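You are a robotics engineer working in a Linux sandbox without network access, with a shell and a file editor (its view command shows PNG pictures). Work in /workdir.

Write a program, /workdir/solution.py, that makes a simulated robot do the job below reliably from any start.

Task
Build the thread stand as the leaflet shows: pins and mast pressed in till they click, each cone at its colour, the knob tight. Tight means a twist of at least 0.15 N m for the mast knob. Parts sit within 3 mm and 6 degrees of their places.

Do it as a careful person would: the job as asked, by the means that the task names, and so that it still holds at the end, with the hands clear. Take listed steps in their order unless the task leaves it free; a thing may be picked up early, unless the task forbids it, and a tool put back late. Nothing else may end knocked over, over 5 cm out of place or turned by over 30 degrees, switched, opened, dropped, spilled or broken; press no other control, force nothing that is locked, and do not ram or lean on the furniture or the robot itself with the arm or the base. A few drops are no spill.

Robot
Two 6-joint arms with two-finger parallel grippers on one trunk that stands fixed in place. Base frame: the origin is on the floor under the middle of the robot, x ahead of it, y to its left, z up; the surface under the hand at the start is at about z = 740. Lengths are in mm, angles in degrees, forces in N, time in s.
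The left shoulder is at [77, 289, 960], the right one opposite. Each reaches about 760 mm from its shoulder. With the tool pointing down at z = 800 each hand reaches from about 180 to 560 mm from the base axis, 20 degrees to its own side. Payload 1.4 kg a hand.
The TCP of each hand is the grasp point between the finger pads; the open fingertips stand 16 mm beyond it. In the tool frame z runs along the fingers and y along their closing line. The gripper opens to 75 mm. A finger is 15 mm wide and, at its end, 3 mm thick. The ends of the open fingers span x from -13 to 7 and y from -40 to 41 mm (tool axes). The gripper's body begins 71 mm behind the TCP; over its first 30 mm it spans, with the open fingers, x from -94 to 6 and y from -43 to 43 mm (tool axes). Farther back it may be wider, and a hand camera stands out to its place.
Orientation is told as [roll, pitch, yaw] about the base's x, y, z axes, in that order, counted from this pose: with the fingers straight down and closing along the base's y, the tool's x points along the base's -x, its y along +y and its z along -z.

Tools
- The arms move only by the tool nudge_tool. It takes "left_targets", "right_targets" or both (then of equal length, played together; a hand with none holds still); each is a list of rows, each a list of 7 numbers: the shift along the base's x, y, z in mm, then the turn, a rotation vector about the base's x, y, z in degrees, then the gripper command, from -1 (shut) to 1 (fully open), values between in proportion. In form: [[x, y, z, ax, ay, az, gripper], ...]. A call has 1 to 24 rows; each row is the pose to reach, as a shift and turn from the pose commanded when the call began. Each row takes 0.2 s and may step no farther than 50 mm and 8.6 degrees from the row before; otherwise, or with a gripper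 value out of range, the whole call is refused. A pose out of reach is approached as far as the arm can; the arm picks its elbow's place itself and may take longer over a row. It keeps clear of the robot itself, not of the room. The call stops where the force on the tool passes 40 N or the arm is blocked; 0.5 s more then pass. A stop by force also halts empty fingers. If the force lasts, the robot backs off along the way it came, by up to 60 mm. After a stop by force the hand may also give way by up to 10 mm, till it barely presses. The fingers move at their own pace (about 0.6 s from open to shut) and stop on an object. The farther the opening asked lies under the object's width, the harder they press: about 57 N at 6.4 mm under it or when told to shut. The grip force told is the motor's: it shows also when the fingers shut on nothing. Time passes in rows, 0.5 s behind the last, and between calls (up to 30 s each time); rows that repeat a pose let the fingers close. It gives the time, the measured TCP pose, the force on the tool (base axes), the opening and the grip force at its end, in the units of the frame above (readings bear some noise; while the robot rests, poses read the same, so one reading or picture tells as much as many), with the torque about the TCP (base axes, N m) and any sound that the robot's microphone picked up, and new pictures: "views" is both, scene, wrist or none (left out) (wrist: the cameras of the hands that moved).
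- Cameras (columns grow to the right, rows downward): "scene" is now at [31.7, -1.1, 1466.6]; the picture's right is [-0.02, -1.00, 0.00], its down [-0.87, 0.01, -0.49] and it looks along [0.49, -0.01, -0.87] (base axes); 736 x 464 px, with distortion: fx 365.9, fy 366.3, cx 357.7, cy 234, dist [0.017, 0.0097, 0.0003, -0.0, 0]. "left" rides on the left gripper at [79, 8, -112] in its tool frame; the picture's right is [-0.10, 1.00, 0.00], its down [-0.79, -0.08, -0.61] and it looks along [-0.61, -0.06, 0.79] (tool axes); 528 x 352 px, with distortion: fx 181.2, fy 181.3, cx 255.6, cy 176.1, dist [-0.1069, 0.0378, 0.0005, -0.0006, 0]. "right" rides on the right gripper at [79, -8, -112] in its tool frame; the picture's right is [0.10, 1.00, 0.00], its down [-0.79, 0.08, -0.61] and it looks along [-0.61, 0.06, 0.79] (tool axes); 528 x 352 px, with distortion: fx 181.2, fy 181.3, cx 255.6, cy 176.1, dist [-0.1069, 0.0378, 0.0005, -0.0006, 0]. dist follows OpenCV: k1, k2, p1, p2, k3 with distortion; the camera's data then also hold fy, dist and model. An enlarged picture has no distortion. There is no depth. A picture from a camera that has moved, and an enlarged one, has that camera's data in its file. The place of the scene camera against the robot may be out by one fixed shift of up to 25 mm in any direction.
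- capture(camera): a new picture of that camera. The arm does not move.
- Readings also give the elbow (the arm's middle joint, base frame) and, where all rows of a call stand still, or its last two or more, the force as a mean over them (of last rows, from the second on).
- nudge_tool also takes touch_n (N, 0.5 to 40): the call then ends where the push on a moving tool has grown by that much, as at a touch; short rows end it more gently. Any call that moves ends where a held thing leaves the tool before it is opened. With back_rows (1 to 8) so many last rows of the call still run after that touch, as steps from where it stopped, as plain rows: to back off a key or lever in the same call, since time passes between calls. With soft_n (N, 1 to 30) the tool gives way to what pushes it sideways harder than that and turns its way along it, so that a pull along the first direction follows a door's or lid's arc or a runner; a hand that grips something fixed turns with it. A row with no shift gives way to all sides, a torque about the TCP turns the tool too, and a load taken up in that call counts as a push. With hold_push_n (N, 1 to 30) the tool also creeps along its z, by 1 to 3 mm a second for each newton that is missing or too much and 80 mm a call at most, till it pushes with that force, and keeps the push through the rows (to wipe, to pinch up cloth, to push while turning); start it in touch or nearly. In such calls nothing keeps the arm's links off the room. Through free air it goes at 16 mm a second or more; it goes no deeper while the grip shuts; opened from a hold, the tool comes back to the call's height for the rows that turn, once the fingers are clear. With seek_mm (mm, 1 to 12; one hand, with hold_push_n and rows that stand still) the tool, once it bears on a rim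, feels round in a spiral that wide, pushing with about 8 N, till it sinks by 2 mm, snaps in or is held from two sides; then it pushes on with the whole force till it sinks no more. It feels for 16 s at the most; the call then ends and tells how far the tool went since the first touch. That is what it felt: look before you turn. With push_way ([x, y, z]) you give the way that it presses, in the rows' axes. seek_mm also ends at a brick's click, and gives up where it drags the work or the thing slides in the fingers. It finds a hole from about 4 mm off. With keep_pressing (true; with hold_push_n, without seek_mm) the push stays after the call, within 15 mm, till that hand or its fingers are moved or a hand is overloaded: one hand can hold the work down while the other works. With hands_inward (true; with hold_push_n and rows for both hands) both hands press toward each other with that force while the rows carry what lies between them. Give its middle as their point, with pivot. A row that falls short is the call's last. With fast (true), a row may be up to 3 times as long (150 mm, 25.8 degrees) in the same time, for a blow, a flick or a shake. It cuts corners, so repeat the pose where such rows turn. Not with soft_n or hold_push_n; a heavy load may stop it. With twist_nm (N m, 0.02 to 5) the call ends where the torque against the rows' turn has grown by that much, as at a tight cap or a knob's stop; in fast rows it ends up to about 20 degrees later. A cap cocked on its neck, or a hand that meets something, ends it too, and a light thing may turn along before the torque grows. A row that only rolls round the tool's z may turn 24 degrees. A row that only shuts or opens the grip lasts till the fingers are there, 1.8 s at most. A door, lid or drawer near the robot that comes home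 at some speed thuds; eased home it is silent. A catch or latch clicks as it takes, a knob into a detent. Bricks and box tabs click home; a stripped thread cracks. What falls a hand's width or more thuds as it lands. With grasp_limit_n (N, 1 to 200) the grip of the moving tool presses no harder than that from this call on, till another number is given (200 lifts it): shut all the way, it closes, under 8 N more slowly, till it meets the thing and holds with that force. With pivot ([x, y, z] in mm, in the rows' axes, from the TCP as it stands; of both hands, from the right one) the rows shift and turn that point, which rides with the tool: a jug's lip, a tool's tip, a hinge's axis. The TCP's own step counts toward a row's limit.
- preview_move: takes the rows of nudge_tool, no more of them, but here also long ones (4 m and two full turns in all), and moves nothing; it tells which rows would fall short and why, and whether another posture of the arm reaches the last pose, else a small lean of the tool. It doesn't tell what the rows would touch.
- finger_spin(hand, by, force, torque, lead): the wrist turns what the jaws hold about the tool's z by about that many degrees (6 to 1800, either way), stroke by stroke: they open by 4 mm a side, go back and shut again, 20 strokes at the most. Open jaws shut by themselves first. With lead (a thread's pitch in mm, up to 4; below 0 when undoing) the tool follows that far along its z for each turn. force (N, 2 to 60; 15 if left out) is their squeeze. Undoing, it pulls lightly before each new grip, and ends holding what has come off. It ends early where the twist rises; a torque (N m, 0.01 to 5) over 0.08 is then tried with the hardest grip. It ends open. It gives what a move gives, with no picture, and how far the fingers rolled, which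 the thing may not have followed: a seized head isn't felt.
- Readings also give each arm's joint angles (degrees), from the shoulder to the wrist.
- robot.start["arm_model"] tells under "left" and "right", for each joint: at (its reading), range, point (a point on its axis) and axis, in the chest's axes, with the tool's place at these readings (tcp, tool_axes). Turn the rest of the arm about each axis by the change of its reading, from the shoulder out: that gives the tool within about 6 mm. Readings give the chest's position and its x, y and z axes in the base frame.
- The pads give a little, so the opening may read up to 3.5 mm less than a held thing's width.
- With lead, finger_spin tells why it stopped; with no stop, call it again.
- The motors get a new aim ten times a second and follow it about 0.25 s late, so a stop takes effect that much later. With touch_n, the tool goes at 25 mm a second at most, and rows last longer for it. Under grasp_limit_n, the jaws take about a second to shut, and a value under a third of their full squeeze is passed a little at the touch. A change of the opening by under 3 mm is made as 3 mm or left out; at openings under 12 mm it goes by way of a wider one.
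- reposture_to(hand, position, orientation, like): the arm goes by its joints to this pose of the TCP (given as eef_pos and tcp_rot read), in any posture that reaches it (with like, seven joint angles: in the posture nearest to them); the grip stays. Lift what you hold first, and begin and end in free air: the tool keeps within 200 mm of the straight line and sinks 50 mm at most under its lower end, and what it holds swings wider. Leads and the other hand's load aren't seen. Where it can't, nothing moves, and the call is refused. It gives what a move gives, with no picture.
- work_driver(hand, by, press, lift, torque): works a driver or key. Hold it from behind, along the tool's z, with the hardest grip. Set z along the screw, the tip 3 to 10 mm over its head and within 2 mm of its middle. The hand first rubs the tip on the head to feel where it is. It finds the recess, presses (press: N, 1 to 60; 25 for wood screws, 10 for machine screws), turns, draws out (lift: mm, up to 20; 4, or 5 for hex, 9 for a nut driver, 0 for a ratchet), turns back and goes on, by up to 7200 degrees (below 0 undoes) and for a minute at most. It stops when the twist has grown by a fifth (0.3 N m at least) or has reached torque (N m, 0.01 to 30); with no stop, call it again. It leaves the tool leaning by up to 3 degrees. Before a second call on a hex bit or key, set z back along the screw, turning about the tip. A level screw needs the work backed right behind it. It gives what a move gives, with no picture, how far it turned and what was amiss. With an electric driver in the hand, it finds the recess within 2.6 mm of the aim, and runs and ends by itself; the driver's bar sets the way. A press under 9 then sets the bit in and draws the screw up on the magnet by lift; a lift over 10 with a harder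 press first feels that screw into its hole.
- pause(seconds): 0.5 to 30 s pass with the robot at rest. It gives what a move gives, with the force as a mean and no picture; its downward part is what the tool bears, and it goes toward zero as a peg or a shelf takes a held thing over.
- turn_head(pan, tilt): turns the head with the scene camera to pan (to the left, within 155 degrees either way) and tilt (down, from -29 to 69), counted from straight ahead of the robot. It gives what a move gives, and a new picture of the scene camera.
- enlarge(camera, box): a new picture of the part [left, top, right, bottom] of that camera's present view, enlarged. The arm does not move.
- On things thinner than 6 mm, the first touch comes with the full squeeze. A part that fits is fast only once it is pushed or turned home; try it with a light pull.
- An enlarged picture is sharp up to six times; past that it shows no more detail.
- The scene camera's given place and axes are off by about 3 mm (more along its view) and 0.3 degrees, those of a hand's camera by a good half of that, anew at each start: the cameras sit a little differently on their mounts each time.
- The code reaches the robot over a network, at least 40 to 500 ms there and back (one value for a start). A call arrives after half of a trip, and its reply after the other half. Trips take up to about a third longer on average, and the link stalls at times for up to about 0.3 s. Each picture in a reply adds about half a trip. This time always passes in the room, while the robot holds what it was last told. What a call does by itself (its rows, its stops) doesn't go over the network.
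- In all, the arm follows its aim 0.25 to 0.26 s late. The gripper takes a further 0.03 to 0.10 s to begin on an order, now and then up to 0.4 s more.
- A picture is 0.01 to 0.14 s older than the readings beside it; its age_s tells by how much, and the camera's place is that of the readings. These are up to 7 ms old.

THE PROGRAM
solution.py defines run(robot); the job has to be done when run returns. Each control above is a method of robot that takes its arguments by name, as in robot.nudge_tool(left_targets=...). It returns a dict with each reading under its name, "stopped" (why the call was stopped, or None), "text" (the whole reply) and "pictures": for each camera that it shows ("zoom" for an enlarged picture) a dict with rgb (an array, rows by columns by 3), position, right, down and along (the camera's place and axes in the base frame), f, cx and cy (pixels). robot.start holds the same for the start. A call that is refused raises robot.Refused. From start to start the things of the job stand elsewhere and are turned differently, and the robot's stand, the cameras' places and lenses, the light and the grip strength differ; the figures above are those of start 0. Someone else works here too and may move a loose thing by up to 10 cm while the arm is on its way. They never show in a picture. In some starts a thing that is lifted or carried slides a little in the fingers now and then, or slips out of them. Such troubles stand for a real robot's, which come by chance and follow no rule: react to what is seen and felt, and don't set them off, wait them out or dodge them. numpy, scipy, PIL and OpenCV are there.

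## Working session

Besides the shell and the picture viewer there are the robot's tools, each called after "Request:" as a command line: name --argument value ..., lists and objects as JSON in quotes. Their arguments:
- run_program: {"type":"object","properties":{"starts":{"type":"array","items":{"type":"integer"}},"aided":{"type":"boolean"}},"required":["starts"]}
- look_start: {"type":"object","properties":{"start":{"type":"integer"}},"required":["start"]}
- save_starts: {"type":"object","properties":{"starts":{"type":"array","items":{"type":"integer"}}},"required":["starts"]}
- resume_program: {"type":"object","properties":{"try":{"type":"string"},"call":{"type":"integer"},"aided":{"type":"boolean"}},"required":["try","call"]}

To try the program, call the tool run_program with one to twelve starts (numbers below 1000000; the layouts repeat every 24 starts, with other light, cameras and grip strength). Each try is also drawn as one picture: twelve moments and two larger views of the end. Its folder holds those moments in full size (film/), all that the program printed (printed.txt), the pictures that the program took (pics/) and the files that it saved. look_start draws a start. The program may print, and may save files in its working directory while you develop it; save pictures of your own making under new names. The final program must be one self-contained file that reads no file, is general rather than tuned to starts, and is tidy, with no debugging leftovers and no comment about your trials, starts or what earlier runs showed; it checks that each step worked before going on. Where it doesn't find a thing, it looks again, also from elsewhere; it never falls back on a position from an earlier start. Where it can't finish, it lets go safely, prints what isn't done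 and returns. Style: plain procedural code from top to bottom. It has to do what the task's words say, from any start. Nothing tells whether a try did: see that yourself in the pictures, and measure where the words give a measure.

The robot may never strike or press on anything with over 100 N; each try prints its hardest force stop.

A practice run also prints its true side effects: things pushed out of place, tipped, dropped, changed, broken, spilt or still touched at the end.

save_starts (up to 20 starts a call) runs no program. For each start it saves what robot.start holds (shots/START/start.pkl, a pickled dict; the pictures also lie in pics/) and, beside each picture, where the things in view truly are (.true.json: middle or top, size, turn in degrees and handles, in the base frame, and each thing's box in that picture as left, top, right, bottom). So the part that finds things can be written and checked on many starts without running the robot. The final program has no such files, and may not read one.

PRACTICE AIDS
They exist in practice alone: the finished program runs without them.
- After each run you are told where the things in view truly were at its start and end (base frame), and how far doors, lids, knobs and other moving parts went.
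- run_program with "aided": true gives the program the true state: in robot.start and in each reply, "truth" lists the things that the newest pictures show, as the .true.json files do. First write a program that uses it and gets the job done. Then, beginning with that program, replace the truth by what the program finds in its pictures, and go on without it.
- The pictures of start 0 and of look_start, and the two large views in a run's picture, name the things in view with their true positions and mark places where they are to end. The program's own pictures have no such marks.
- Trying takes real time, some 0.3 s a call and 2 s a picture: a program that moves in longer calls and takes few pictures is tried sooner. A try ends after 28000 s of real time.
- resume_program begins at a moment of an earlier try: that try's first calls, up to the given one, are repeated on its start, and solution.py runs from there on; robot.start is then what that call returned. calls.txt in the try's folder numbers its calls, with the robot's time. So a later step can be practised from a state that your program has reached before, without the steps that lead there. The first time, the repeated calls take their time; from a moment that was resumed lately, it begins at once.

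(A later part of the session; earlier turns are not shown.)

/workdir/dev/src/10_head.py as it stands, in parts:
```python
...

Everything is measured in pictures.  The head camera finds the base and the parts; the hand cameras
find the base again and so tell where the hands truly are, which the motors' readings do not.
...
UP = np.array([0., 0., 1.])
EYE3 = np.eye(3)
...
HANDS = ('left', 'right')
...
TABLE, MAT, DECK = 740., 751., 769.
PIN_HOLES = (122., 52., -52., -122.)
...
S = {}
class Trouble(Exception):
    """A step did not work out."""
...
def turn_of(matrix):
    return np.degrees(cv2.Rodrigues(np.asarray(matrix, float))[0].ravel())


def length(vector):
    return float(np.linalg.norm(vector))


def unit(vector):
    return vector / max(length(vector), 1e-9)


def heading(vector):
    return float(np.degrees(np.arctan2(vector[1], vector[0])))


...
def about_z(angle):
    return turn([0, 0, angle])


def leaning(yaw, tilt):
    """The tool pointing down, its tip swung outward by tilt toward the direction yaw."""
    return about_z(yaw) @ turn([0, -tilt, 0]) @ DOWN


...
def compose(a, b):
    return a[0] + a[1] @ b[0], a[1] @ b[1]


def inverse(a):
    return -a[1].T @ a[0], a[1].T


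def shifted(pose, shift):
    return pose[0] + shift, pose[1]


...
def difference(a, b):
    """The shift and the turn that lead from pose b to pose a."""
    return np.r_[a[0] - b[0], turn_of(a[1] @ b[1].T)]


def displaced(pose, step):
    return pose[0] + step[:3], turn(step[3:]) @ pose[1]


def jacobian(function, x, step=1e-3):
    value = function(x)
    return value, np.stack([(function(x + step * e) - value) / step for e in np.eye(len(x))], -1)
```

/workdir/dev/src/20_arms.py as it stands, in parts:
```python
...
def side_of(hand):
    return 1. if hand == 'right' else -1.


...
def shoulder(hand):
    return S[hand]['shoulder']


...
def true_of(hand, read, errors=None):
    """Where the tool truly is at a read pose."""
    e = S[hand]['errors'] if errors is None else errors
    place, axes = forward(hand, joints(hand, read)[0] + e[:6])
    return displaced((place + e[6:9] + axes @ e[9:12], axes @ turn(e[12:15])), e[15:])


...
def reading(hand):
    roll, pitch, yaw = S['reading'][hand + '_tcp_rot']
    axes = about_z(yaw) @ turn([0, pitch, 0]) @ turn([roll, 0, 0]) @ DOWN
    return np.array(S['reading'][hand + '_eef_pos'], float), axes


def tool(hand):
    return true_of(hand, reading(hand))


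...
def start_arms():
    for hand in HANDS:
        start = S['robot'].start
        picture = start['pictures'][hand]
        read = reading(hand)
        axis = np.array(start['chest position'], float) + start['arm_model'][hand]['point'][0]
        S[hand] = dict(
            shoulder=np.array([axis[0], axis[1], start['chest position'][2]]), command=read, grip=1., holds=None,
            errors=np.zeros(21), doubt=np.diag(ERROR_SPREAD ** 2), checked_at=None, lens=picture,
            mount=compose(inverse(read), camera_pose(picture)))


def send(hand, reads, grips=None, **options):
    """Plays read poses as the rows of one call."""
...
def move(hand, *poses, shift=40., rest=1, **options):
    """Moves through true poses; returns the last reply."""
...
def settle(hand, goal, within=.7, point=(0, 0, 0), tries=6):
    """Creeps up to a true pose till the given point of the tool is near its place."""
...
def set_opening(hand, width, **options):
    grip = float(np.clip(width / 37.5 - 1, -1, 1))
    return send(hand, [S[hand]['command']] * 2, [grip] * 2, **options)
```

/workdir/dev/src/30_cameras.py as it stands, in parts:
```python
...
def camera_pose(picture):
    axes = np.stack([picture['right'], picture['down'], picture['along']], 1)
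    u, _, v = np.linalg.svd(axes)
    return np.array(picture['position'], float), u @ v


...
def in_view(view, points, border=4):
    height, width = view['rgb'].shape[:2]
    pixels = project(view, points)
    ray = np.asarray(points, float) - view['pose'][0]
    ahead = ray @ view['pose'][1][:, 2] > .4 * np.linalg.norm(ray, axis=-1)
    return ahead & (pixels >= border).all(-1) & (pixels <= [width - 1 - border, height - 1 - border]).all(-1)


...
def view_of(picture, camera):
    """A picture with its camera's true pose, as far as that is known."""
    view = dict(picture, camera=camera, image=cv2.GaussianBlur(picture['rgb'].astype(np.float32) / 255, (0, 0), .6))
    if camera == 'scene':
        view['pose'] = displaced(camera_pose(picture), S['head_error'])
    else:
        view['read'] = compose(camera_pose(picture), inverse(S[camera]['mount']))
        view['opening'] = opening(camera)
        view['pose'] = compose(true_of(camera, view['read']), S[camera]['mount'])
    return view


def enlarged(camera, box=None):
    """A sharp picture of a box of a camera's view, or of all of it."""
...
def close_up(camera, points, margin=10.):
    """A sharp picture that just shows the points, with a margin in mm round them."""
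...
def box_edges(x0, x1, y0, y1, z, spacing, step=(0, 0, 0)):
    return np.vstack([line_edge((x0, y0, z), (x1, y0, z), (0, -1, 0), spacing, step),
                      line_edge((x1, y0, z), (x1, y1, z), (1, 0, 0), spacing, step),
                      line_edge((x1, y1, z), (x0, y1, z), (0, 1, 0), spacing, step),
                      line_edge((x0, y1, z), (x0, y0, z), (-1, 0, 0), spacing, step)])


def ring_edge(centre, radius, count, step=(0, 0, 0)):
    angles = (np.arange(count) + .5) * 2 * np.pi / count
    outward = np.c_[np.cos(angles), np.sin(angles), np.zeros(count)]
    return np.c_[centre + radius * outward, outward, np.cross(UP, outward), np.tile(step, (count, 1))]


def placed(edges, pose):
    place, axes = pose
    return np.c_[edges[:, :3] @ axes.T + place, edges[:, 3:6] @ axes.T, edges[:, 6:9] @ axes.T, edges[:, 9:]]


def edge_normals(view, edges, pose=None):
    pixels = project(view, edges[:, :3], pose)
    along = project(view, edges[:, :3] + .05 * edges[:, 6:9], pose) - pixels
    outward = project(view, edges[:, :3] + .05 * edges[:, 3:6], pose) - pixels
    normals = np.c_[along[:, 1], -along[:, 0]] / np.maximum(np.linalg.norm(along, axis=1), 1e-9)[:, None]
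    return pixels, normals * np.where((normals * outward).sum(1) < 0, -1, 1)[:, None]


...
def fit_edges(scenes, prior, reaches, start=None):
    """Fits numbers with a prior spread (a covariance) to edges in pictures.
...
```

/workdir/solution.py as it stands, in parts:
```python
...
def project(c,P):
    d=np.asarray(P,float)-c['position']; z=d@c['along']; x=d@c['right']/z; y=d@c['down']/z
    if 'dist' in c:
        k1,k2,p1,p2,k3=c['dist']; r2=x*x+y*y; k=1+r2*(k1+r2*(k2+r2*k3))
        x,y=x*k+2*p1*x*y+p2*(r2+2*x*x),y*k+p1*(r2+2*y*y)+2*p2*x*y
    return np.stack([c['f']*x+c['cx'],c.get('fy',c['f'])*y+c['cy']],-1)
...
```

```bash
cd /workdir; cat > dev/src/40_shapes.py <<'E'

# ---------------------------------------------------------------- shapes

# A thing is a dict with its kind and its pose: the middle of its foot, and its axes with z along it.
# Round things have (height, radius) up their side; square ones half their sides and their height.
ROUND = {
    'pin': ((0, 4.), (72, 4.), (82, 1.4)),
    'disc': ((0, 25.), (5, 25.)),
    'holder': ((0, 12.5), (30, 8.5)),
    'cone': ((0, 24.), (76, 16.), (76.01, 9.), (85, 9.)),
    'knob': ((0, 15.), (11, 15.), (14, 12.)),
}
SQUARE = {
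    'mast': (5., 7., 178.),
    'bar': (9., 138., 8.),
    'base': (45.5, 158., 18.),
    'rack': (13.5, 82., 22.),
    'block': (18., 20., 22.),
    'cleat': (54., 166., 10.),
    'mat': (174., 374., 11.),
    'leaflet': (4., 215., 300.),
}


def distance_to(thing, points):
    """How far points lie outside a thing (inside: below zero)."""
    local = (points - thing['pose'][0]) @ thing['pose'][1]
    if thing['kind'] in ROUND:
        heights, radii = np.array(ROUND[thing['kind']]).T
        beyond = np.stack([np.hypot(local[..., 0], local[..., 1]) - np.interp(local[..., 2], heights, radii),
                           np.abs(local[..., 2] - heights[-1] / 2) - heights[-1] / 2], -1)
    else:
        half_x, half_y, height = SQUARE[thing['kind']]
        beyond = np.abs(local - [0, 0, height / 2]) - [half_x, half_y, height / 2]
    return np.linalg.norm(np.maximum(beyond, 0), axis=-1) + np.minimum(beyond.max(-1), 0)


def height_of(kind):
    return ROUND[kind][-1][0] if kind in ROUND else SQUARE[kind][2]


def size_of(kind):
    """The radius of a ball that holds a thing."""
    wide = ROUND[kind][0][1] if kind in ROUND else np.hypot(*SQUARE[kind][:2])
    return float(np.hypot(wide, height_of(kind) / 2))


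def point_of(thing, height):
    return thing['pose'][0] + thing['pose'][1][:, 2] * height


def middle_of(thing):
    return point_of(thing, height_of(thing['kind']) / 2)


def hull_points(kind):
    if kind in ROUND:
        return np.vstack([ring_edge(np.array([0, 0, z]), radius, 16)[:, :3] for z, radius in ROUND[kind]])
    half_x, half_y, height = SQUARE[kind]
    return np.array(list(itertools.product((-half_x, half_x), np.linspace(-half_y, half_y, 2 + int(half_y / 8)),
                                           np.linspace(0, height, 2 + int(height / 20)))))


def finger_points(width):
    """Corners of the two wedges that the fingers are, in the tool's axes."""
    wedge = np.array([(4.5, 0, 15), (4.5, 3, 15), (-9, 0, 15), (-9, 3, 15), (-18, 0, 0), (-18, 7, 0), (4.5, 7, 0),
                      (4.5, 0, -20), (4.5, 14, -20), (-30, 14, -20), (-30, 0, -20), (4.5, 20, -40), (-20, 26, -40),
                      (-48, 0, -42), (-48, 22, -42), (4.5, 0, -62), (4.5, 26, -62), (-45, 26, -60), (-94, 26, -60),
                      (-94, 0, -60), (-94, 26, -72), (4.5, 26, -72)], float) + [0, width / 2, 0]
    return wedge, wedge * [1, -1, 1]


def hand_balls(hand, width):
    """Balls (x, y, z, radius) in the tool's axes that cover the hand and its camera."""
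    fingers = np.vstack(finger_points(width))
    lens, axes = S[hand]['mount']
    camera = lens - 11 * axes[:, 2]
    body = [(x, y, -82, 11) for x in (-84, -58, -30, -4) for y in (-42, -14, 14, 42)]
    body += [(-44, 0, -112, 32), (-44, 0, -150, 34), (-44, 0, -195, 48), (-85, 0, -105, 18), (*camera, 17)]
    body += [(x, camera[1], -124, 9) for x in (5, 25, 45, 65)]
    return np.vstack([np.c_[fingers, np.zeros(len(fingers))], body])


def standing_things(without=()):
    held = [S[hand]['holds'] for hand in HANDS]
    return [thing for thing in S['fixed'] + S['parts'] if not any(thing is t for t in (*without, *held))]


def clearance(balls, things):
    """The least gap between balls in the room and things or the table."""
    gap = float((balls[:, 2] - balls[:, 3]).min() - TABLE)
    for thing in things:
        near = np.linalg.norm(balls[:, :3] - middle_of(thing), axis=1) - balls[:, 3] - size_of(thing['kind']) < gap
        if near.any():
            gap = min(gap, float((distance_to(thing, balls[near, :3]) - balls[near, 3]).min()))
    return gap


def carried(balls, pose):
    return np.c_[balls[:, :3] @ pose[1].T + pose[0], balls[:, 3]]


def held_pose(hand, tool_pose=None):
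    return compose(tool(hand) if tool_pose is None else tool_pose, S[hand]['holds']['in_hand'])


def hidden(view, points, without=()):
    """Which points other things or the camera's own hand hide in a view."""
    eye = view['pose'][0]
    rays = eye - points
    far = np.linalg.norm(rays, axis=1)
    rays = rays / far[:, None]
    things = [thing for thing in standing_things(without) if thing['kind'] not in ('mat', 'cleat')]
    things += [dict(kind=S[hand]['holds']['kind'], pose=held_pose(hand)) for hand in HANDS
               if S[hand]['holds'] is not None and not any(S[hand]['holds'] is t for t in without)]
    covered = np.zeros(len(points), bool)
    for thing in things:
        size = size_of(thing['kind'])
        closest = ((middle_of(thing) - points) * rays).sum(1)
        near = np.linalg.norm(points + closest[:, None] * rays - middle_of(thing), axis=1) < size + 2
        if near.any():
            steps = np.clip(closest[near, None] + np.arange(-size, size + 3, 3.), 6, far[near, None])
            gaps = distance_to(thing, points[near, None] + steps[..., None] * rays[near, None]).min(1)
            covered[near] |= gaps < (-.5 if thing['kind'] == 'base' else 1.)
    if view['camera'] in HANDS:
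        mask = np.zeros(view['rgb'].shape[:2], np.uint8)
        body = np.array([(x, y, z) for x in (-94, 6) for y in (-55, 55) for z in (-64, -115)], float)
        for piece in (*finger_points(view['opening']), body):
            corners = np.clip(project(view, piece, S[view['camera']]['mount']), -9000, 9000)
            cv2.fillConvexPoly(mask, cv2.convexHull(corners.astype(np.int32)), 1)
        mask = cv2.dilate(mask, np.ones((int(view['f'] / 35) | 1,) * 2, np.uint8))
        u, v = np.clip(project(view, points), 0, np.array(mask.shape[::-1]) - 1).astype(int).T
        covered |= mask[v, u] > 0
    return covered


def visible(view, edges, without=()):
    keep = in_view(view, edges[:, :3])
    keep[keep] = ~hidden(view, edges[keep, :3], without)
    return keep

E
cat > dev/src/50_base.py <<'E'

# ---------------------------------------------------------------- the base, and the hands' true places

COLOURS = {'yellow': (.85, .68, .12), 'green': (.2, .58, .28), 'red': (.75, .13, .13), 'blue': (.13, .3, .72)}
CREAM = np.array([.88, .84, .68])


def base_edges(colours=None):
    """The edges of the base and of the mat under it, from the top of the mast's hole."""
    edges = [box_edges(-55, 36, -158, 158, 0, 7, -GREY), box_edges(-5.3, 5.3, -7.3, 7.3, 0, 4, GREY),
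             box_edges(-244.3, 104, -374, 374, MAT - DECK, 14, (.7, .3, 0))]
    for k, y in enumerate(PIN_HOLES):
        step = unit(CREAM - COLOURS[colours[k]]) * .6 if colours else (0, 0, 0)
        edges += [box_edges(-50.1, -33.1, y - 17, y + 17, .45, 5, step), ring_edge(np.array([0, y, 0]), 4.3, 8, GREY)]
    return np.vstack(edges)


def on_base(x=0., y=0., z=0.):
    return compose(S['base'], (np.array([x, y, z]), EYE3))


def plan_view(view, height, x_range, y_range, scale):
    """The view laid flat on a level: rows run along x, columns along y."""
    x, y = np.meshgrid(np.arange(*x_range, scale), np.arange(*y_range, scale), indexing='ij')
    pixels = project(view, np.stack([x, y, 0 * x + height], -1)).astype(np.float32)
    return cv2.remap(view['image'], pixels[..., 0], pixels[..., 1], cv2.INTER_LINEAR)


def spot_base(view):
    """The rough pose of the base: a long pale board on a dark ground."""
    flat = plan_view(view, DECK, (150, 850), (-550, 550), 3.) @ GREY.astype(np.float32)
    x, y = np.meshgrid(np.arange(-40, 41) * 3., np.arange(-70, 71) * 3., indexing='ij')
    best = (-1, None)
    for yaw in np.arange(-24, 25, 3):
        u, v, _ = np.moveaxis(np.stack([x, y, 0 * x], -1) @ about_z(yaw), -1, 0)
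        pattern = ((u > -58) & (u < 36) & (np.abs(v) < 158)).astype(np.float32)
        for hole in PIN_HOLES:
            pattern[(u > -50) & (u < -33) & (np.abs(v - hole) < 17)] = .5
        mask = ((u > -100) & (u < 80) & (np.abs(v) < 195)).astype(np.float32)
        match = np.nan_to_num(cv2.matchTemplate(flat, pattern, cv2.TM_CCOEFF_NORMED, mask=mask), posinf=0)
        _, score, _, (column, row) = cv2.minMaxLoc(match)
        if score > best[0]:
            best = (score, (np.array([150 + 3. * (row + 40), -550 + 3. * (column + 70), DECK]), about_z(yaw)))
    return best[1] if best[0] > .55 else None


def fit_base(views, spread, reaches, colours=None):
    """Fits the base's place and turn, and the head camera's height and lean."""
    model, base, error = base_edges(colours), S['base'], S['head_error']
    shown = [model[in_view(view, placed(model, base)[:, :3])] for view in views]

    def outcome(x):
        return (base[0] + [x[0], x[1], 0], about_z(x[2]) @ base[1]), error + [0, 0, x[3], x[4], x[5], 0]

    def scenes(x):
        pose, head = outcome(x)
        return [(view, placed(edges, pose), displaced(camera_pose(view), head)) for view, edges in zip(views, shown)]

    x, _, share, _ = fit_edges(scenes, np.diag(np.square(spread)), reaches)
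    S['base'], S['head_error'] = outcome(x)
    for view in views:
        view['pose'] = displaced(camera_pose(view), S['head_error'])
    return share


def colour_at(view, point):
    u, v = np.round(project(view, point)).astype(int)
    return view['image'][max(v - 2, 0):v + 3, max(u - 2, 0):u + 3].reshape(-1, 3).mean(0)


def read_labels(view):
    """The colour of the label before each pin hole."""
    seen = [unit(colour_at(view, on_base(-41.5, y)[0])) for y in PIN_HOLES]
    return max(itertools.permutations(COLOURS),
               key=lambda order: sum(colour @ unit(np.array(COLOURS[name])) for colour, name in zip(seen, order)))


def find_base():
    for pan, tilt in ((-3, 57), (-3, 48), (15, 57), (-20, 57)):
        S['head'] = S['robot'].turn_head(pan=pan, tilt=tilt)['pictures']['scene']
        S['head_error'] = np.zeros(6)
        view = enlarged('scene')
        S['base'] = spot_base(view)
        if S['base'] is None:
            continue
        fit_base([view], (10, 10, 3, 15, .1, .1), (7, 5, 4, 3, 2, 2))
        near = close_up('scene', [on_base(x, y)[0] for x in (-60, 40) for y in (-160, 160)], 15)
        S['labels'] = read_labels(near)
        if fit_base([near, view], (5, 5, 1, 8, .25, .25), (6, 4, 3, 2, 1.5), S['labels']) > .6:
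            S['marks'] = placed(base_edges(S['labels']), S['base'])
            S['fixed'] = [dict(kind='mat', pose=on_base(-70, 0, TABLE - DECK)),
                          dict(kind='cleat', pose=on_base(-9.5, 0, MAT - DECK)),
                          dict(kind='base', pose=on_base(-9.5, 0, MAT - DECK))]
            return
    raise Trouble('the base is not to be seen')


def rough_turn(view, edges):
    """The turn of a hand camera that lays the edges best on its picture."""
    soft = cv2.GaussianBlur(view['image'], (0, 0), 2)
    across, down = cv2.Sobel(soft, -1, 1, 0) / 8, cv2.Sobel(soft, -1, 0, 1) / 8
    limit = np.array(soft.shape[1::-1]) - 1
    best = (-np.inf, None)
    for angles in itertools.product(np.arange(-15, 15.1, 1.25), np.arange(-15, 15.1, 1.25), (-6, -3, 0, 3, 6)):
        step = np.r_[0, 0, 0, view['pose'][1] @ angles]
        pixels, normals = edge_normals(view, edges, displaced(view['pose'], step))
        inside = ((pixels > 0) & (pixels < limit)).all(1)
        u, v = np.round(pixels[inside]).astype(int).T
        slopes = across[v, u] * normals[inside, :1] + down[v, u] * normals[inside, 1:]
        score = np.tanh((slopes * edges[inside, 9:]).sum(1) / .03).sum()
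        if score > best[0]:
            best = (score, step)
    return best[1]


def locate(hand, view=None):
    """Corrects a hand's errors by the base and the mat in its camera's picture; returns the view."""
    arm = S[hand]
    view = enlarged(hand) if view is None else view
    if arm['checked_at'] is not None:
        gone = difference(view['read'], arm['checked_at'])
        keep = np.r_[np.ones(15), np.full(6, .9 * np.exp(-length(gone[:3]) / 120 - length(gone[3:]) / 25))]
        arm['errors'] = arm['errors'] * keep
        arm['doubt'] = arm['doubt'] * np.outer(keep, keep) + np.diag((1 - keep ** 2) * ERROR_SPREAD ** 2)
    arm['checked_at'] = view['read']
    view['pose'] = pose = compose(true_of(hand, view['read']), arm['mount'])
    _, slope = jacobian(lambda e: difference(compose(true_of(hand, view['read'], e), arm['mount']), pose),
                        arm['errors'], .01)
    prior = slope @ arm['doubt'] @ slope.T
    vague = np.sqrt(np.trace(prior[3:, 3:])) > 1.5
    start = rough_turn(view, S['marks'][::2][in_view(view, S['marks'][::2, :3])]) if vague else np.zeros(6)
    view['pose'] = displaced(pose, start)
    edges = S['marks'][visible(view, S['marks'])]
    reaches = (10, 8, 6, 4, 3, 2, 1.5) if vague else np.array([4, 2.5, 1.5]) * max(1, view['f'] / 250)
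    x, told, share, count = fit_edges(lambda x: [(view, edges, displaced(pose, x))], prior, reaches, start)
    view['located'] = count >= (120 if vague else 25) and share > (.6 if vague else .45)
    note('locate', hand, view, edges, x, share, count)  #DEV
    if view['located']:
        gain = arm['doubt'] @ slope.T @ np.linalg.inv(prior)
        arm['errors'] = arm['errors'] + gain @ x
        arm['doubt'] = arm['doubt'] - gain @ (prior - np.linalg.inv(np.linalg.inv(prior) + told)) @ gain.T
    view['pose'] = compose(true_of(hand, view['read']), arm['mount'])
    return view

E
cat > dev/src/05_dev.py <<'E'
import pickle, time
import numpy as np, cv2
np.set_printoptions(precision=1, suppress=True, linewidth=220)
LOGF = []
def log(*a):
    if not LOGF: LOGF.append(open('log.txt', 'w'))
    t = S.get('reading', {}).get('time', 0)
    print(f'[{S.get("calls",0)} {t:.0f}s]', *[round(float(x), 2) if isinstance(x, (float, np.floating)) else x for x in a], file=LOGF[0], flush=True)
def dump(name, view, *edge_sets):
    im = np.ascontiguousarray(view['rgb'][:, :, ::-1])
    for k, e in enumerate(edge_sets):
        if len(e):
            for p in project(view, e[:, :3]): cv2.circle(im, tuple(np.round(np.clip(p,-999,9999)).astype(int)), 1 if k else 0, [(255, 0, 255), (0, 255, 0), (0, 0, 255)][k % 3], -1)
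    cv2.imwrite(f'{S.get("calls",0):04d}_{name}.jpg', im, [1, 88])
def note(what, *a):
    if what == 'locate':
        hand, view, edges, x, share, count = a
        log('locate', hand, x, share, count, '' if view['located'] else 'FAILED')
class Spy:
    def __init__(s, robot): s.r = robot; s.start = robot.start; s.Refused = robot.Refused
    def __getattr__(s, name):
        def call(**kw):
            S['calls'] = S.get('calls', 0) + 1
            r = getattr(s.r, name)(**kw)
            if 'truth' in r: S['truth'] = r['truth']
            known = ('time', 'left_', 'right_', 'chest', 'head', 'left joints', 'right joints')
            extra = [l for l in r['text'].split('\n') if not l.startswith(known)]
            if name != 'enlarge' and (extra or r['stopped']): log('  SAYS', name, r['stopped'], '|', ' | '.join(l for l in extra if not r['stopped'] or r['stopped'] not in l))
            return r
        return call
def state(hand, tag='', goal=None):
    r = S['reading']; t = tool(hand)
    log(tag, hand, 'at', t[0], 'miss' if goal else '', difference(t, goal) if goal else '', 'F', r[hand + '_force'], 'T', r[hand + '_ft_torque'], 'w', r[hand + '_gripper_width'], 'g', r[hand + '_grip_force'])
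E
cat > dev/build.sh <<'E'
#!/bin/bash
# build.sh main.py : dev build;  build.sh final : clean build
cd /workdir/dev
if [ "$1" = final ]; then cat src/[1-9]*.py | grep -v '#DEV' > ../solution.py
else cat src/10_head.py src/05_dev.py $(ls src/[2-9]*.py) "$@" > ../solution.py; fi
python3 -m py_compile ../solution.py; rm -rf ../__pycache__
E
chmod +x dev/build.sh
cat > dev/x_common.py <<'E'
def begin(robot):
    S.clear(); S.update(robot=Spy(robot), reading=robot.start, fixed=[], parts=[]); start_arms()
    T={'left':(np.array([230,500,1000.]),leaning(45,0)),'right':(np.array([200,-530,1010.]),leaning(-55,0))}
    for h in HANDS:
        p,R=tool(h); move(h,(np.array([p[0]-20,p[1],1000]),R),T[h])
    S['park']=T
    find_base(); log('base',S['base'][0],turn_of(S['base'][1]),S['head_error'],S['labels'])
    b=[t for t in robot.start['truth'] if t['name']=='thread guide bar'][0]['centre']
    S['true_base']=(np.array([b[0]+170,b[1]-10,769.]),EYE3)
def from_truth(p): return compose(compose(S['base'],inverse(S['true_base'])),(np.array(p,float),EYE3))
def facing(hand,p): return heading(p-shoulder(hand))
def calibrate(hand):
    for d,dy,tilt in (((-170,0,190),0,15),((-130,60,130),-25,30),((-120,-60,120),25,35)):
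        p=on_base(*d)[0]; p[1]-=side_of(hand)*50
        move(hand,(p,leaning(facing(hand,p)+dy,tilt)),rest=2); locate(hand)
    log('errors',S[hand]['errors'])
def above(pose,h): return shifted(pose,h*UP)
def down_way(hand):
    return [float(v) for v in reading(hand)[1]@tool(hand)[1].T@-UP]
E
cat > dev/x1.py <<'E'
def run(robot):
    begin(robot); h='right'; calibrate(h)
    for k in (0,1):
        pin=on_base(55,-212.5-45*k,-18); tilt=(45,40)[k]
        g=(pin[0]+62*UP,leaning(facing(h,pin[0]),tilt))
        set_opening(h,30)
        move(h,above(g,75),above(g,35),rest=2); locate(h); state(h,'pre',above(g,35))
        move(h,g,shift=15,rest=2); state(h,'at',g); settle(h,g); state(h,'settled',g); locate(h); state(h,'seen',g); settle(h,g)
        dump('grasp',close_up(h,[g[0]+30*UP,g[0]-50*UP])); dump('graspS',close_up('scene',[g[0]+30*UP,g[0]-60*UP]))
        set_opening(h,0); state(h,'shut',g)
        inh=compose(inverse(tool(h)),pin); inh[0][1]=0
        move(h,above(g,15),above(g,50),shift=10); state(h,'lifted')
        hole=on_base(0,PIN_HOLES[k+1+k])
        t=(hole[0]+62*UP,leaning(facing(h,hole[0]),tilt))
        t=shifted(t,hole[0]-compose(t,inh)[0])
        move(h,above(t,60),above(t,25),rest=2); locate(h)
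        move(h,above(t,4),shift=10,rest=2); state(h,'over',above(t,4)); settle(h,above(t,4),point=inh[0]); state(h,'settled',above(t,4))
        v=locate(h); state(h,'seen',above(t,4)); settle(h,above(t,4),point=inh[0]); state(h,'settled',above(t,4))
        e=placed(np.vstack([ring_edge(np.array([0,0,z]),4,10) for z in (0,20,40,82)]),compose(tool(h),inh))
        dump('over',close_up(h,[hole[0]+70*UP,hole[0]-10*UP]),S['marks'],e); dump('overS',close_up('scene',[hole[0]+90*UP,hole[0]-10*UP]),S['marks'],e)
        if k==0:
            r=move(h,above(t,-14),shift=3,touch_n=6); state(h,'touch',t)
            dump('in',close_up(h,[hole[0]+70*UP,hole[0]-10*UP]),S['marks'])
        r=send(h,[S[h]['command']]*3,hold_push_n=25,seek_mm=4,push_way=down_way(h)); state(h,'seek',t)
        dump('in',close_up(h,[hole[0]+70*UP,hole[0]-10*UP]),S['marks'])
        set_opening(h,30); state(h,'open',t)
        move(h,above(tool(h),80),shift=20)
    move(h,(np.array([400,-200,990.]),leaning(0,20)))
    e=np.vstack([placed(np.vstack([ring_edge(np.array([0,0,z]),r,10) for z,r in ((12,4),(82,1.5))]),on_base(0,y,-12)) for y in PIN_HOLES])
    dump('end',close_up('scene',e[:,:3]),e)
E
dev/build.sh x_common.py x1.py
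```

```text
(no output)
```

Request:
run_program --starts '[5]' --aided true

```text
start 5: the program ran to its end; ended at 100 s after 75 calls; force stops 0; side effects: none; picture: runs/009_start5/film.png
truly, at the start (base frame, mm): felt disc middle [430.0, 335.0, 761.0], turned -90.0 degrees; cone holder middle [446.0, -124.0, 766.0], turned -104.0 degrees; yellow overlock cone middle [515.0, 335.0, 793.0], turned -90.0 degrees; felt disc middle [430.0, 250.0, 761.0], turned -90.0 degrees; cone holder middle [486.0, -318.0, 766.0], turned -41.0 degrees; green overlock cone middle [691.0, 303.0, 782.0], turned 107.0 degrees; felt disc middle [345.0, 335.0, 761.0], turned -90.0 degrees; cone holder middle [455.0, 50.0, 766.0], turned 136.0 degrees; red overlock cone middle [528.0, 225.0, 793.0], turned 76.0 degrees; felt disc middle [345.0, 250.0, 761.0], turned -90.0 degrees; cone holder middle [310.0, -332.0, 766.0], turned -157.0 degrees; blue overlock cone middle [612.0, 236.0, 793.0], turned 136.0 degrees; thread guide bar middle [370.0, 20.0, 763.0], turned -90.0 degrees; spool pin middle [595.0, -203.0, 792.0], turned -90.0 degrees; spool pin middle [595.0, -248.0, 792.0], turned -90.0 degrees; spool pin middle [595.0, -293.0, 792.0], turned -90.0 degrees
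truly, at the end (base frame, mm): felt disc middle [430.0, 335.0, 761.0], turned -90.0 degrees; cone holder middle [446.0, -124.0, 766.0], turned -104.0 degrees; yellow overlock cone middle [515.0, 335.0, 793.0], turned -90.0 degrees; felt disc middle [430.0, 250.0, 761.0], turned -90.0 degrees; cone holder middle [486.0, -318.0, 766.0], turned -41.0 degrees; green overlock cone middle [691.0, 303.0, 782.0], turned 107.0 degrees; felt disc middle [345.0, 335.0, 761.0], turned -90.0 degrees; cone holder middle [455.0, 50.0, 766.0], turned 136.0 degrees; red overlock cone middle [528.0, 225.0, 793.0], turned 76.0 degrees; felt disc middle [345.0, 250.0, 761.0], turned -90.0 degrees; cone holder middle [310.0, -332.0, 766.0], turned -157.0 degrees; blue overlock cone middle [612.0, 236.0, 793.0], turned 136.0 degrees; thread guide bar middle [370.0, 20.0, 763.0], turned -90.0 degrees; spool pin middle [540.0, 62.0, 798.0], turned -65.0 degrees; spool pin middle [541.0, -112.0, 798.0], turned -78.0 degrees; spool pin middle [595.0, -293.0, 792.0], turned -90.0 degrees
```

```bash
cd /workdir; d=$(ls -d runs/* | tail -1); cat $d/log.txt; ls $d
```

```text
[5 5s] base [544.4   0.8 769. ] [ 0.   0.  -0.1] [  0.    0.  -11.7   0.    0.1   0. ] ('yellow', 'green', 'red', 'blue')
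[7 10s] locate right [ 2.2 -8.1  4.1 -1.1  0.4 -0.2] 0.94 296 
[9 13s] locate right [-0.2 -1.4 -2.3  0.1  0.1  0.2] 0.87 262 
[11 15s] locate right [ 1.  -2.5 -1.5 -0.  -0.1 -0.1] 0.93 299 
[11 15s] errors [-0.2  0.3 -0.2  0.7  0.4 -0.3  3.7 -7.7  0.2  1.8  0.1 -1.3  0.   0.1 -0.   0.4 -0.7 -0.5 -0.   0.  -0.1]
[14 19s] locate right [-1.3  0.1  0.2  0.2 -0.2 -0.1] 0.79 89 
[14 19s] pre right at [ 599.2 -211.5  851.4] miss [ 0.   0.2  3.4  0.1 -0.5 -0. ] F [-0.7, 0.2, 1.4] T [-0.01, 0.06, 0.05] w 30.0 g 0.1
[15 21s] at right at [ 597.6 -212.   812.3] miss [-1.5 -0.3 -0.7 -0.1  0.3  0. ] F [-0.1, 0.1, 0.5] T [-0.02, 0.04, 0.03] w 30.0 g 0.1
[16 22s] settled right at [ 598.7 -211.4  812.5] miss [-0.5  0.3 -0.5 -0.   0.1  0.1] F [-3.4, -1.6, 1.0] T [-0.01, -0.02, -0.02] w 30.0 g 0.0
[17 22s] locate right [ 0.8 -0.2 -0.7  0.1 -0.2  0. ] 0.77 95 
[17 22s] seen right at [ 599.7 -211.5  812.1] miss [ 0.5  0.2 -0.9  0.  -0.1  0.1] F [-3.4, -1.6, 1.0] T [-0.01, -0.02, -0.02] w 30.0 g 0.0
[23 27s] shut right at [ 600.  -211.6  814.4] miss [ 0.8  0.1  1.4  0.  -0.1  0. ] F [0.5, 0.0, 0.1] T [0.03, -0.02, -0.03] w 6.8 g 54.4
[24 29s] lifted right at [ 599.4 -212.8  861.2]   F [-0.1, -0.4, -1.9] T [0.0, -0.06, -0.01] w 6.8 g 53.5
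[26 31s] locate right [-1.1 -0.5 -2.3 -0.1 -0.1  0. ] 0.88 158 
[27 33s] over right at [544.2  51.9 834.5] miss [-1.  -1.5 -1.8 -0.3  0.3 -0. ] F [0.4, 0.4, 0.7] T [0.0, 0.07, -0.02] w 6.8 g 54.0
[33 39s] settled right at [547.1  54.2 839.2] miss [ 1.9  0.8  2.8 -0.1  0.  -0. ] F [-2.8, -1.8, 0.3] T [0.05, -0.05, -0.01] w 6.8 g 53.7
[34 39s] locate right [-0.1 -0.  -1.   0.  -0.1  0. ] 0.86 155 
[34 39s] seen right at [547.1  54.3 838.6] miss [ 1.9  0.9  2.2 -0.  -0.  -0. ] F [-2.8, -1.8, 0.3] T [0.05, -0.05, -0.01] w 6.8 g 53.7
[37 42s] settled right at [545.2  53.8 836.8] miss [-0.   0.4  0.4  0.1 -0.2 -0. ] F [3.3, 3.7, -0.9] T [0.02, 0.03, 0.0] w 6.8 g 54.3
[40 42s]   SAYS nudge_tool stopped in row 11 (right hand): the force on the tool changed by as much as was asked; the commanded pose now lies on the row's line, as far along as the tool got | 
[40 45s] touch right at [546.   53.5 824.2] miss [ 0.8  0.1 -8.1  0.4 -0.4 -0.1] F [-0.8, -0.7, 1.2] T [0.0, 0.03, 0.0] w 6.8 g 53.7
[42 45s]   SAYS nudge_tool stopped in row 3 (right hand): it sank and bears again, or is held from two sides; the commanded pose is now the measured one | the right tool went since the first touch: [1.0, 1.2, -5.1] | heard: snap
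[42 53s] seek right at [545.7  57.3 817. ] miss [  0.5   4.  -15.3   3.7  -5.9  -0.3] F [-5.7, -5.6, 3.9] T [0.07, -0.1, 0.02] w 6.8 g 54.6
[44 55s] open right at [546.7  56.7 818.8] miss [  1.4   3.3 -13.5   3.8  -6.1  -0.4] F [0.1, -0.1, 0.4] T [0.0, 0.01, -0.01] w 29.8 g 0.0
[48 62s] locate right [ 0.1  0.4  0.3  0.2 -0.2 -0.1] 0.83 79 
[48 62s] pre right at [ 594.1 -256.2  846.4] miss [-5.   0.5 -1.6  0.6  1.2 -0.1] F [-0.6, 0.0, 1.9] T [-0.03, 0.05, -0.03] w 29.8 g 0.0
[49 63s] at right at [ 596.6 -256.6  807.4] miss [-2.5  0.2 -5.6  0.   1.   0.1] F [0.8, 0.1, 1.2] T [0.03, 0.06, 0.01] w 29.8 g 0.0
[52 66s] settled right at [ 598.8 -257.   813.1] miss [-0.2 -0.3  0.1 -0.1 -0.   0.1] F [3.0, 0.0, -1.1] T [0.05, 0.0, 0.01] w 29.8 g 0.2
[53 66s] locate right [-0.4  0.4 -0.8  0.1 -0.1 -0. ] 0.73 61 
[53 66s] seen right at [ 598.5 -256.7  812.4] miss [-0.6  0.1 -0.6 -0.  -0.1  0.1] F [3.0, 0.0, -1.1] T [0.05, 0.0, 0.01] w 29.8 g 0.2
[56 68s] shut right at [ 598.3 -256.6  812.6] miss [-0.8  0.2 -0.4 -0.1 -0.   0. ] F [-0.7, 0.0, 0.7] T [0.05, 0.0, 0.01] w 6.5 g 54.6
[57 70s] lifted right at [ 596.8 -256.7  857.1]   F [-0.4, 0.0, -2.5] T [0.01, -0.03, -0.06] w 6.5 g 54.2
[59 72s] locate right [ 0.1  0.4 -0.1  0.1  0.1  0.1] 0.91 266 
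[60 74s] over right at [ 540.1 -122.1  829.3] miss [-3.4 -0.6 -5.3 -0.2  0.8  0.2] F [-0.6, -0.5, 2.4] T [-0.04, 0.07, -0.01] w 6.5 g 54.3
[66 80s] settled right at [ 544.1 -121.7  835.5] miss [ 0.6 -0.3  0.9  0.1 -0.2 -0. ] F [2.2, 0.1, -1.3] T [0.0, -0.01, 0.01] w 6.5 g 53.8
[67 80s] locate right [-0.3  0.1 -0.6 -0.  -0.   0.1] 0.89 260 
[67 80s] seen right at [ 543.8 -121.8  835. ] miss [ 0.3 -0.3  0.4  0.1 -0.2  0. ] F [2.2, 0.1, -1.3] T [0.0, -0.01, 0.01] w 6.5 g 53.8
[67 80s] settled right at [ 543.8 -121.8  835. ] miss [ 0.3 -0.3  0.4  0.1 -0.2  0. ] F [2.2, 0.1, -1.3] T [0.0, -0.01, 0.01] w 6.5 g 53.8
[70 80s]   SAYS nudge_tool stopped in row 3 (right hand): it sank and bears again, or is held from two sides; the commanded pose is now the measured one | the right tool went since the first touch: [2.4, 0.2, -5.6] | heard: snap
[70 94s] seek right at [ 547.5 -121.7  815.5] miss [  4.   -0.3 -15.1   4.7  -9.1   0.5] F [-7.0, -3.0, 8.5] T [-0.13, -0.12, -0.06] w 6.8 g 54.0
[72 96s] open right at [ 547.6 -121.   816.7] miss [  4.1   0.4 -13.9   4.8  -9.2   0.5] F [-0.6, 0.0, -0.7] T [0.03, 0.01, -0.02] w 29.5 g 0.1
0021_grasp.jpg
0022_graspS.jpg
0038_over.jpg
0039_overS.jpg
0041_in.jpg
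0043_in.jpg
0054_grasp.jpg
0055_graspS.jpg
0068_over.jpg
0069_overS.jpg
0071_in.jpg
0075_end.jpg
calls.txt
film
film.png
log.txt
pics
printed.txt
solution.py
```

```bash
cd /workdir; ls; ls dev dev/src runs; cat dev/build.sh; wc -l dev/src/* dev/x*.py
```

```text
dev
pics
runs
shots
solution.py
start0
dev:
a.png
b.png
base0.py
build.sh
cal.pkl
e1.py
e2.py
e3.py
e4.py
edge0.py
kin0.py
m0.png
m1.png
m2.png
m3.png
meas.py
mont.py
src
t1.py
t2.py
t3.py
t4.py
t5.py
t6.py
t7.py
t8.py
tab.py
v.py
x1.py
x_common.py

dev/src:
05_dev.py
10_head.py
20_arms.py
30_cameras.py
40_shapes.py
50_base.py

runs:
003_start5
004_start5
005_start5
006_start1
006_start13
006_start14
006_start20
006_start4
006_start7
007_start10
007_start27
007_start7
008_start5
009_start5
#!/bin/bash
# build.sh main.py : dev build;  build.sh final : clean build
cd /workdir/dev
if [ "$1" = final ]; then cat src/[1-9]*.py | grep -v '#DEV' > ../solution.py
else cat src/10_head.py src/05_dev.py $(ls src/[2-9]*.py) "$@" > ../solution.py; fi
python3 -m py_compile ../solution.py; rm -rf ../__pycache__
   33 dev/src/05_dev.py
   99 dev/src/10_head.py
  165 dev/src/20_arms.py
  162 dev/src/30_cameras.py
  141 dev/src/40_shapes.py
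  144 dev/src/50_base.py
   30 dev/x1.py
   19 dev/x_common.py
  793 total
```

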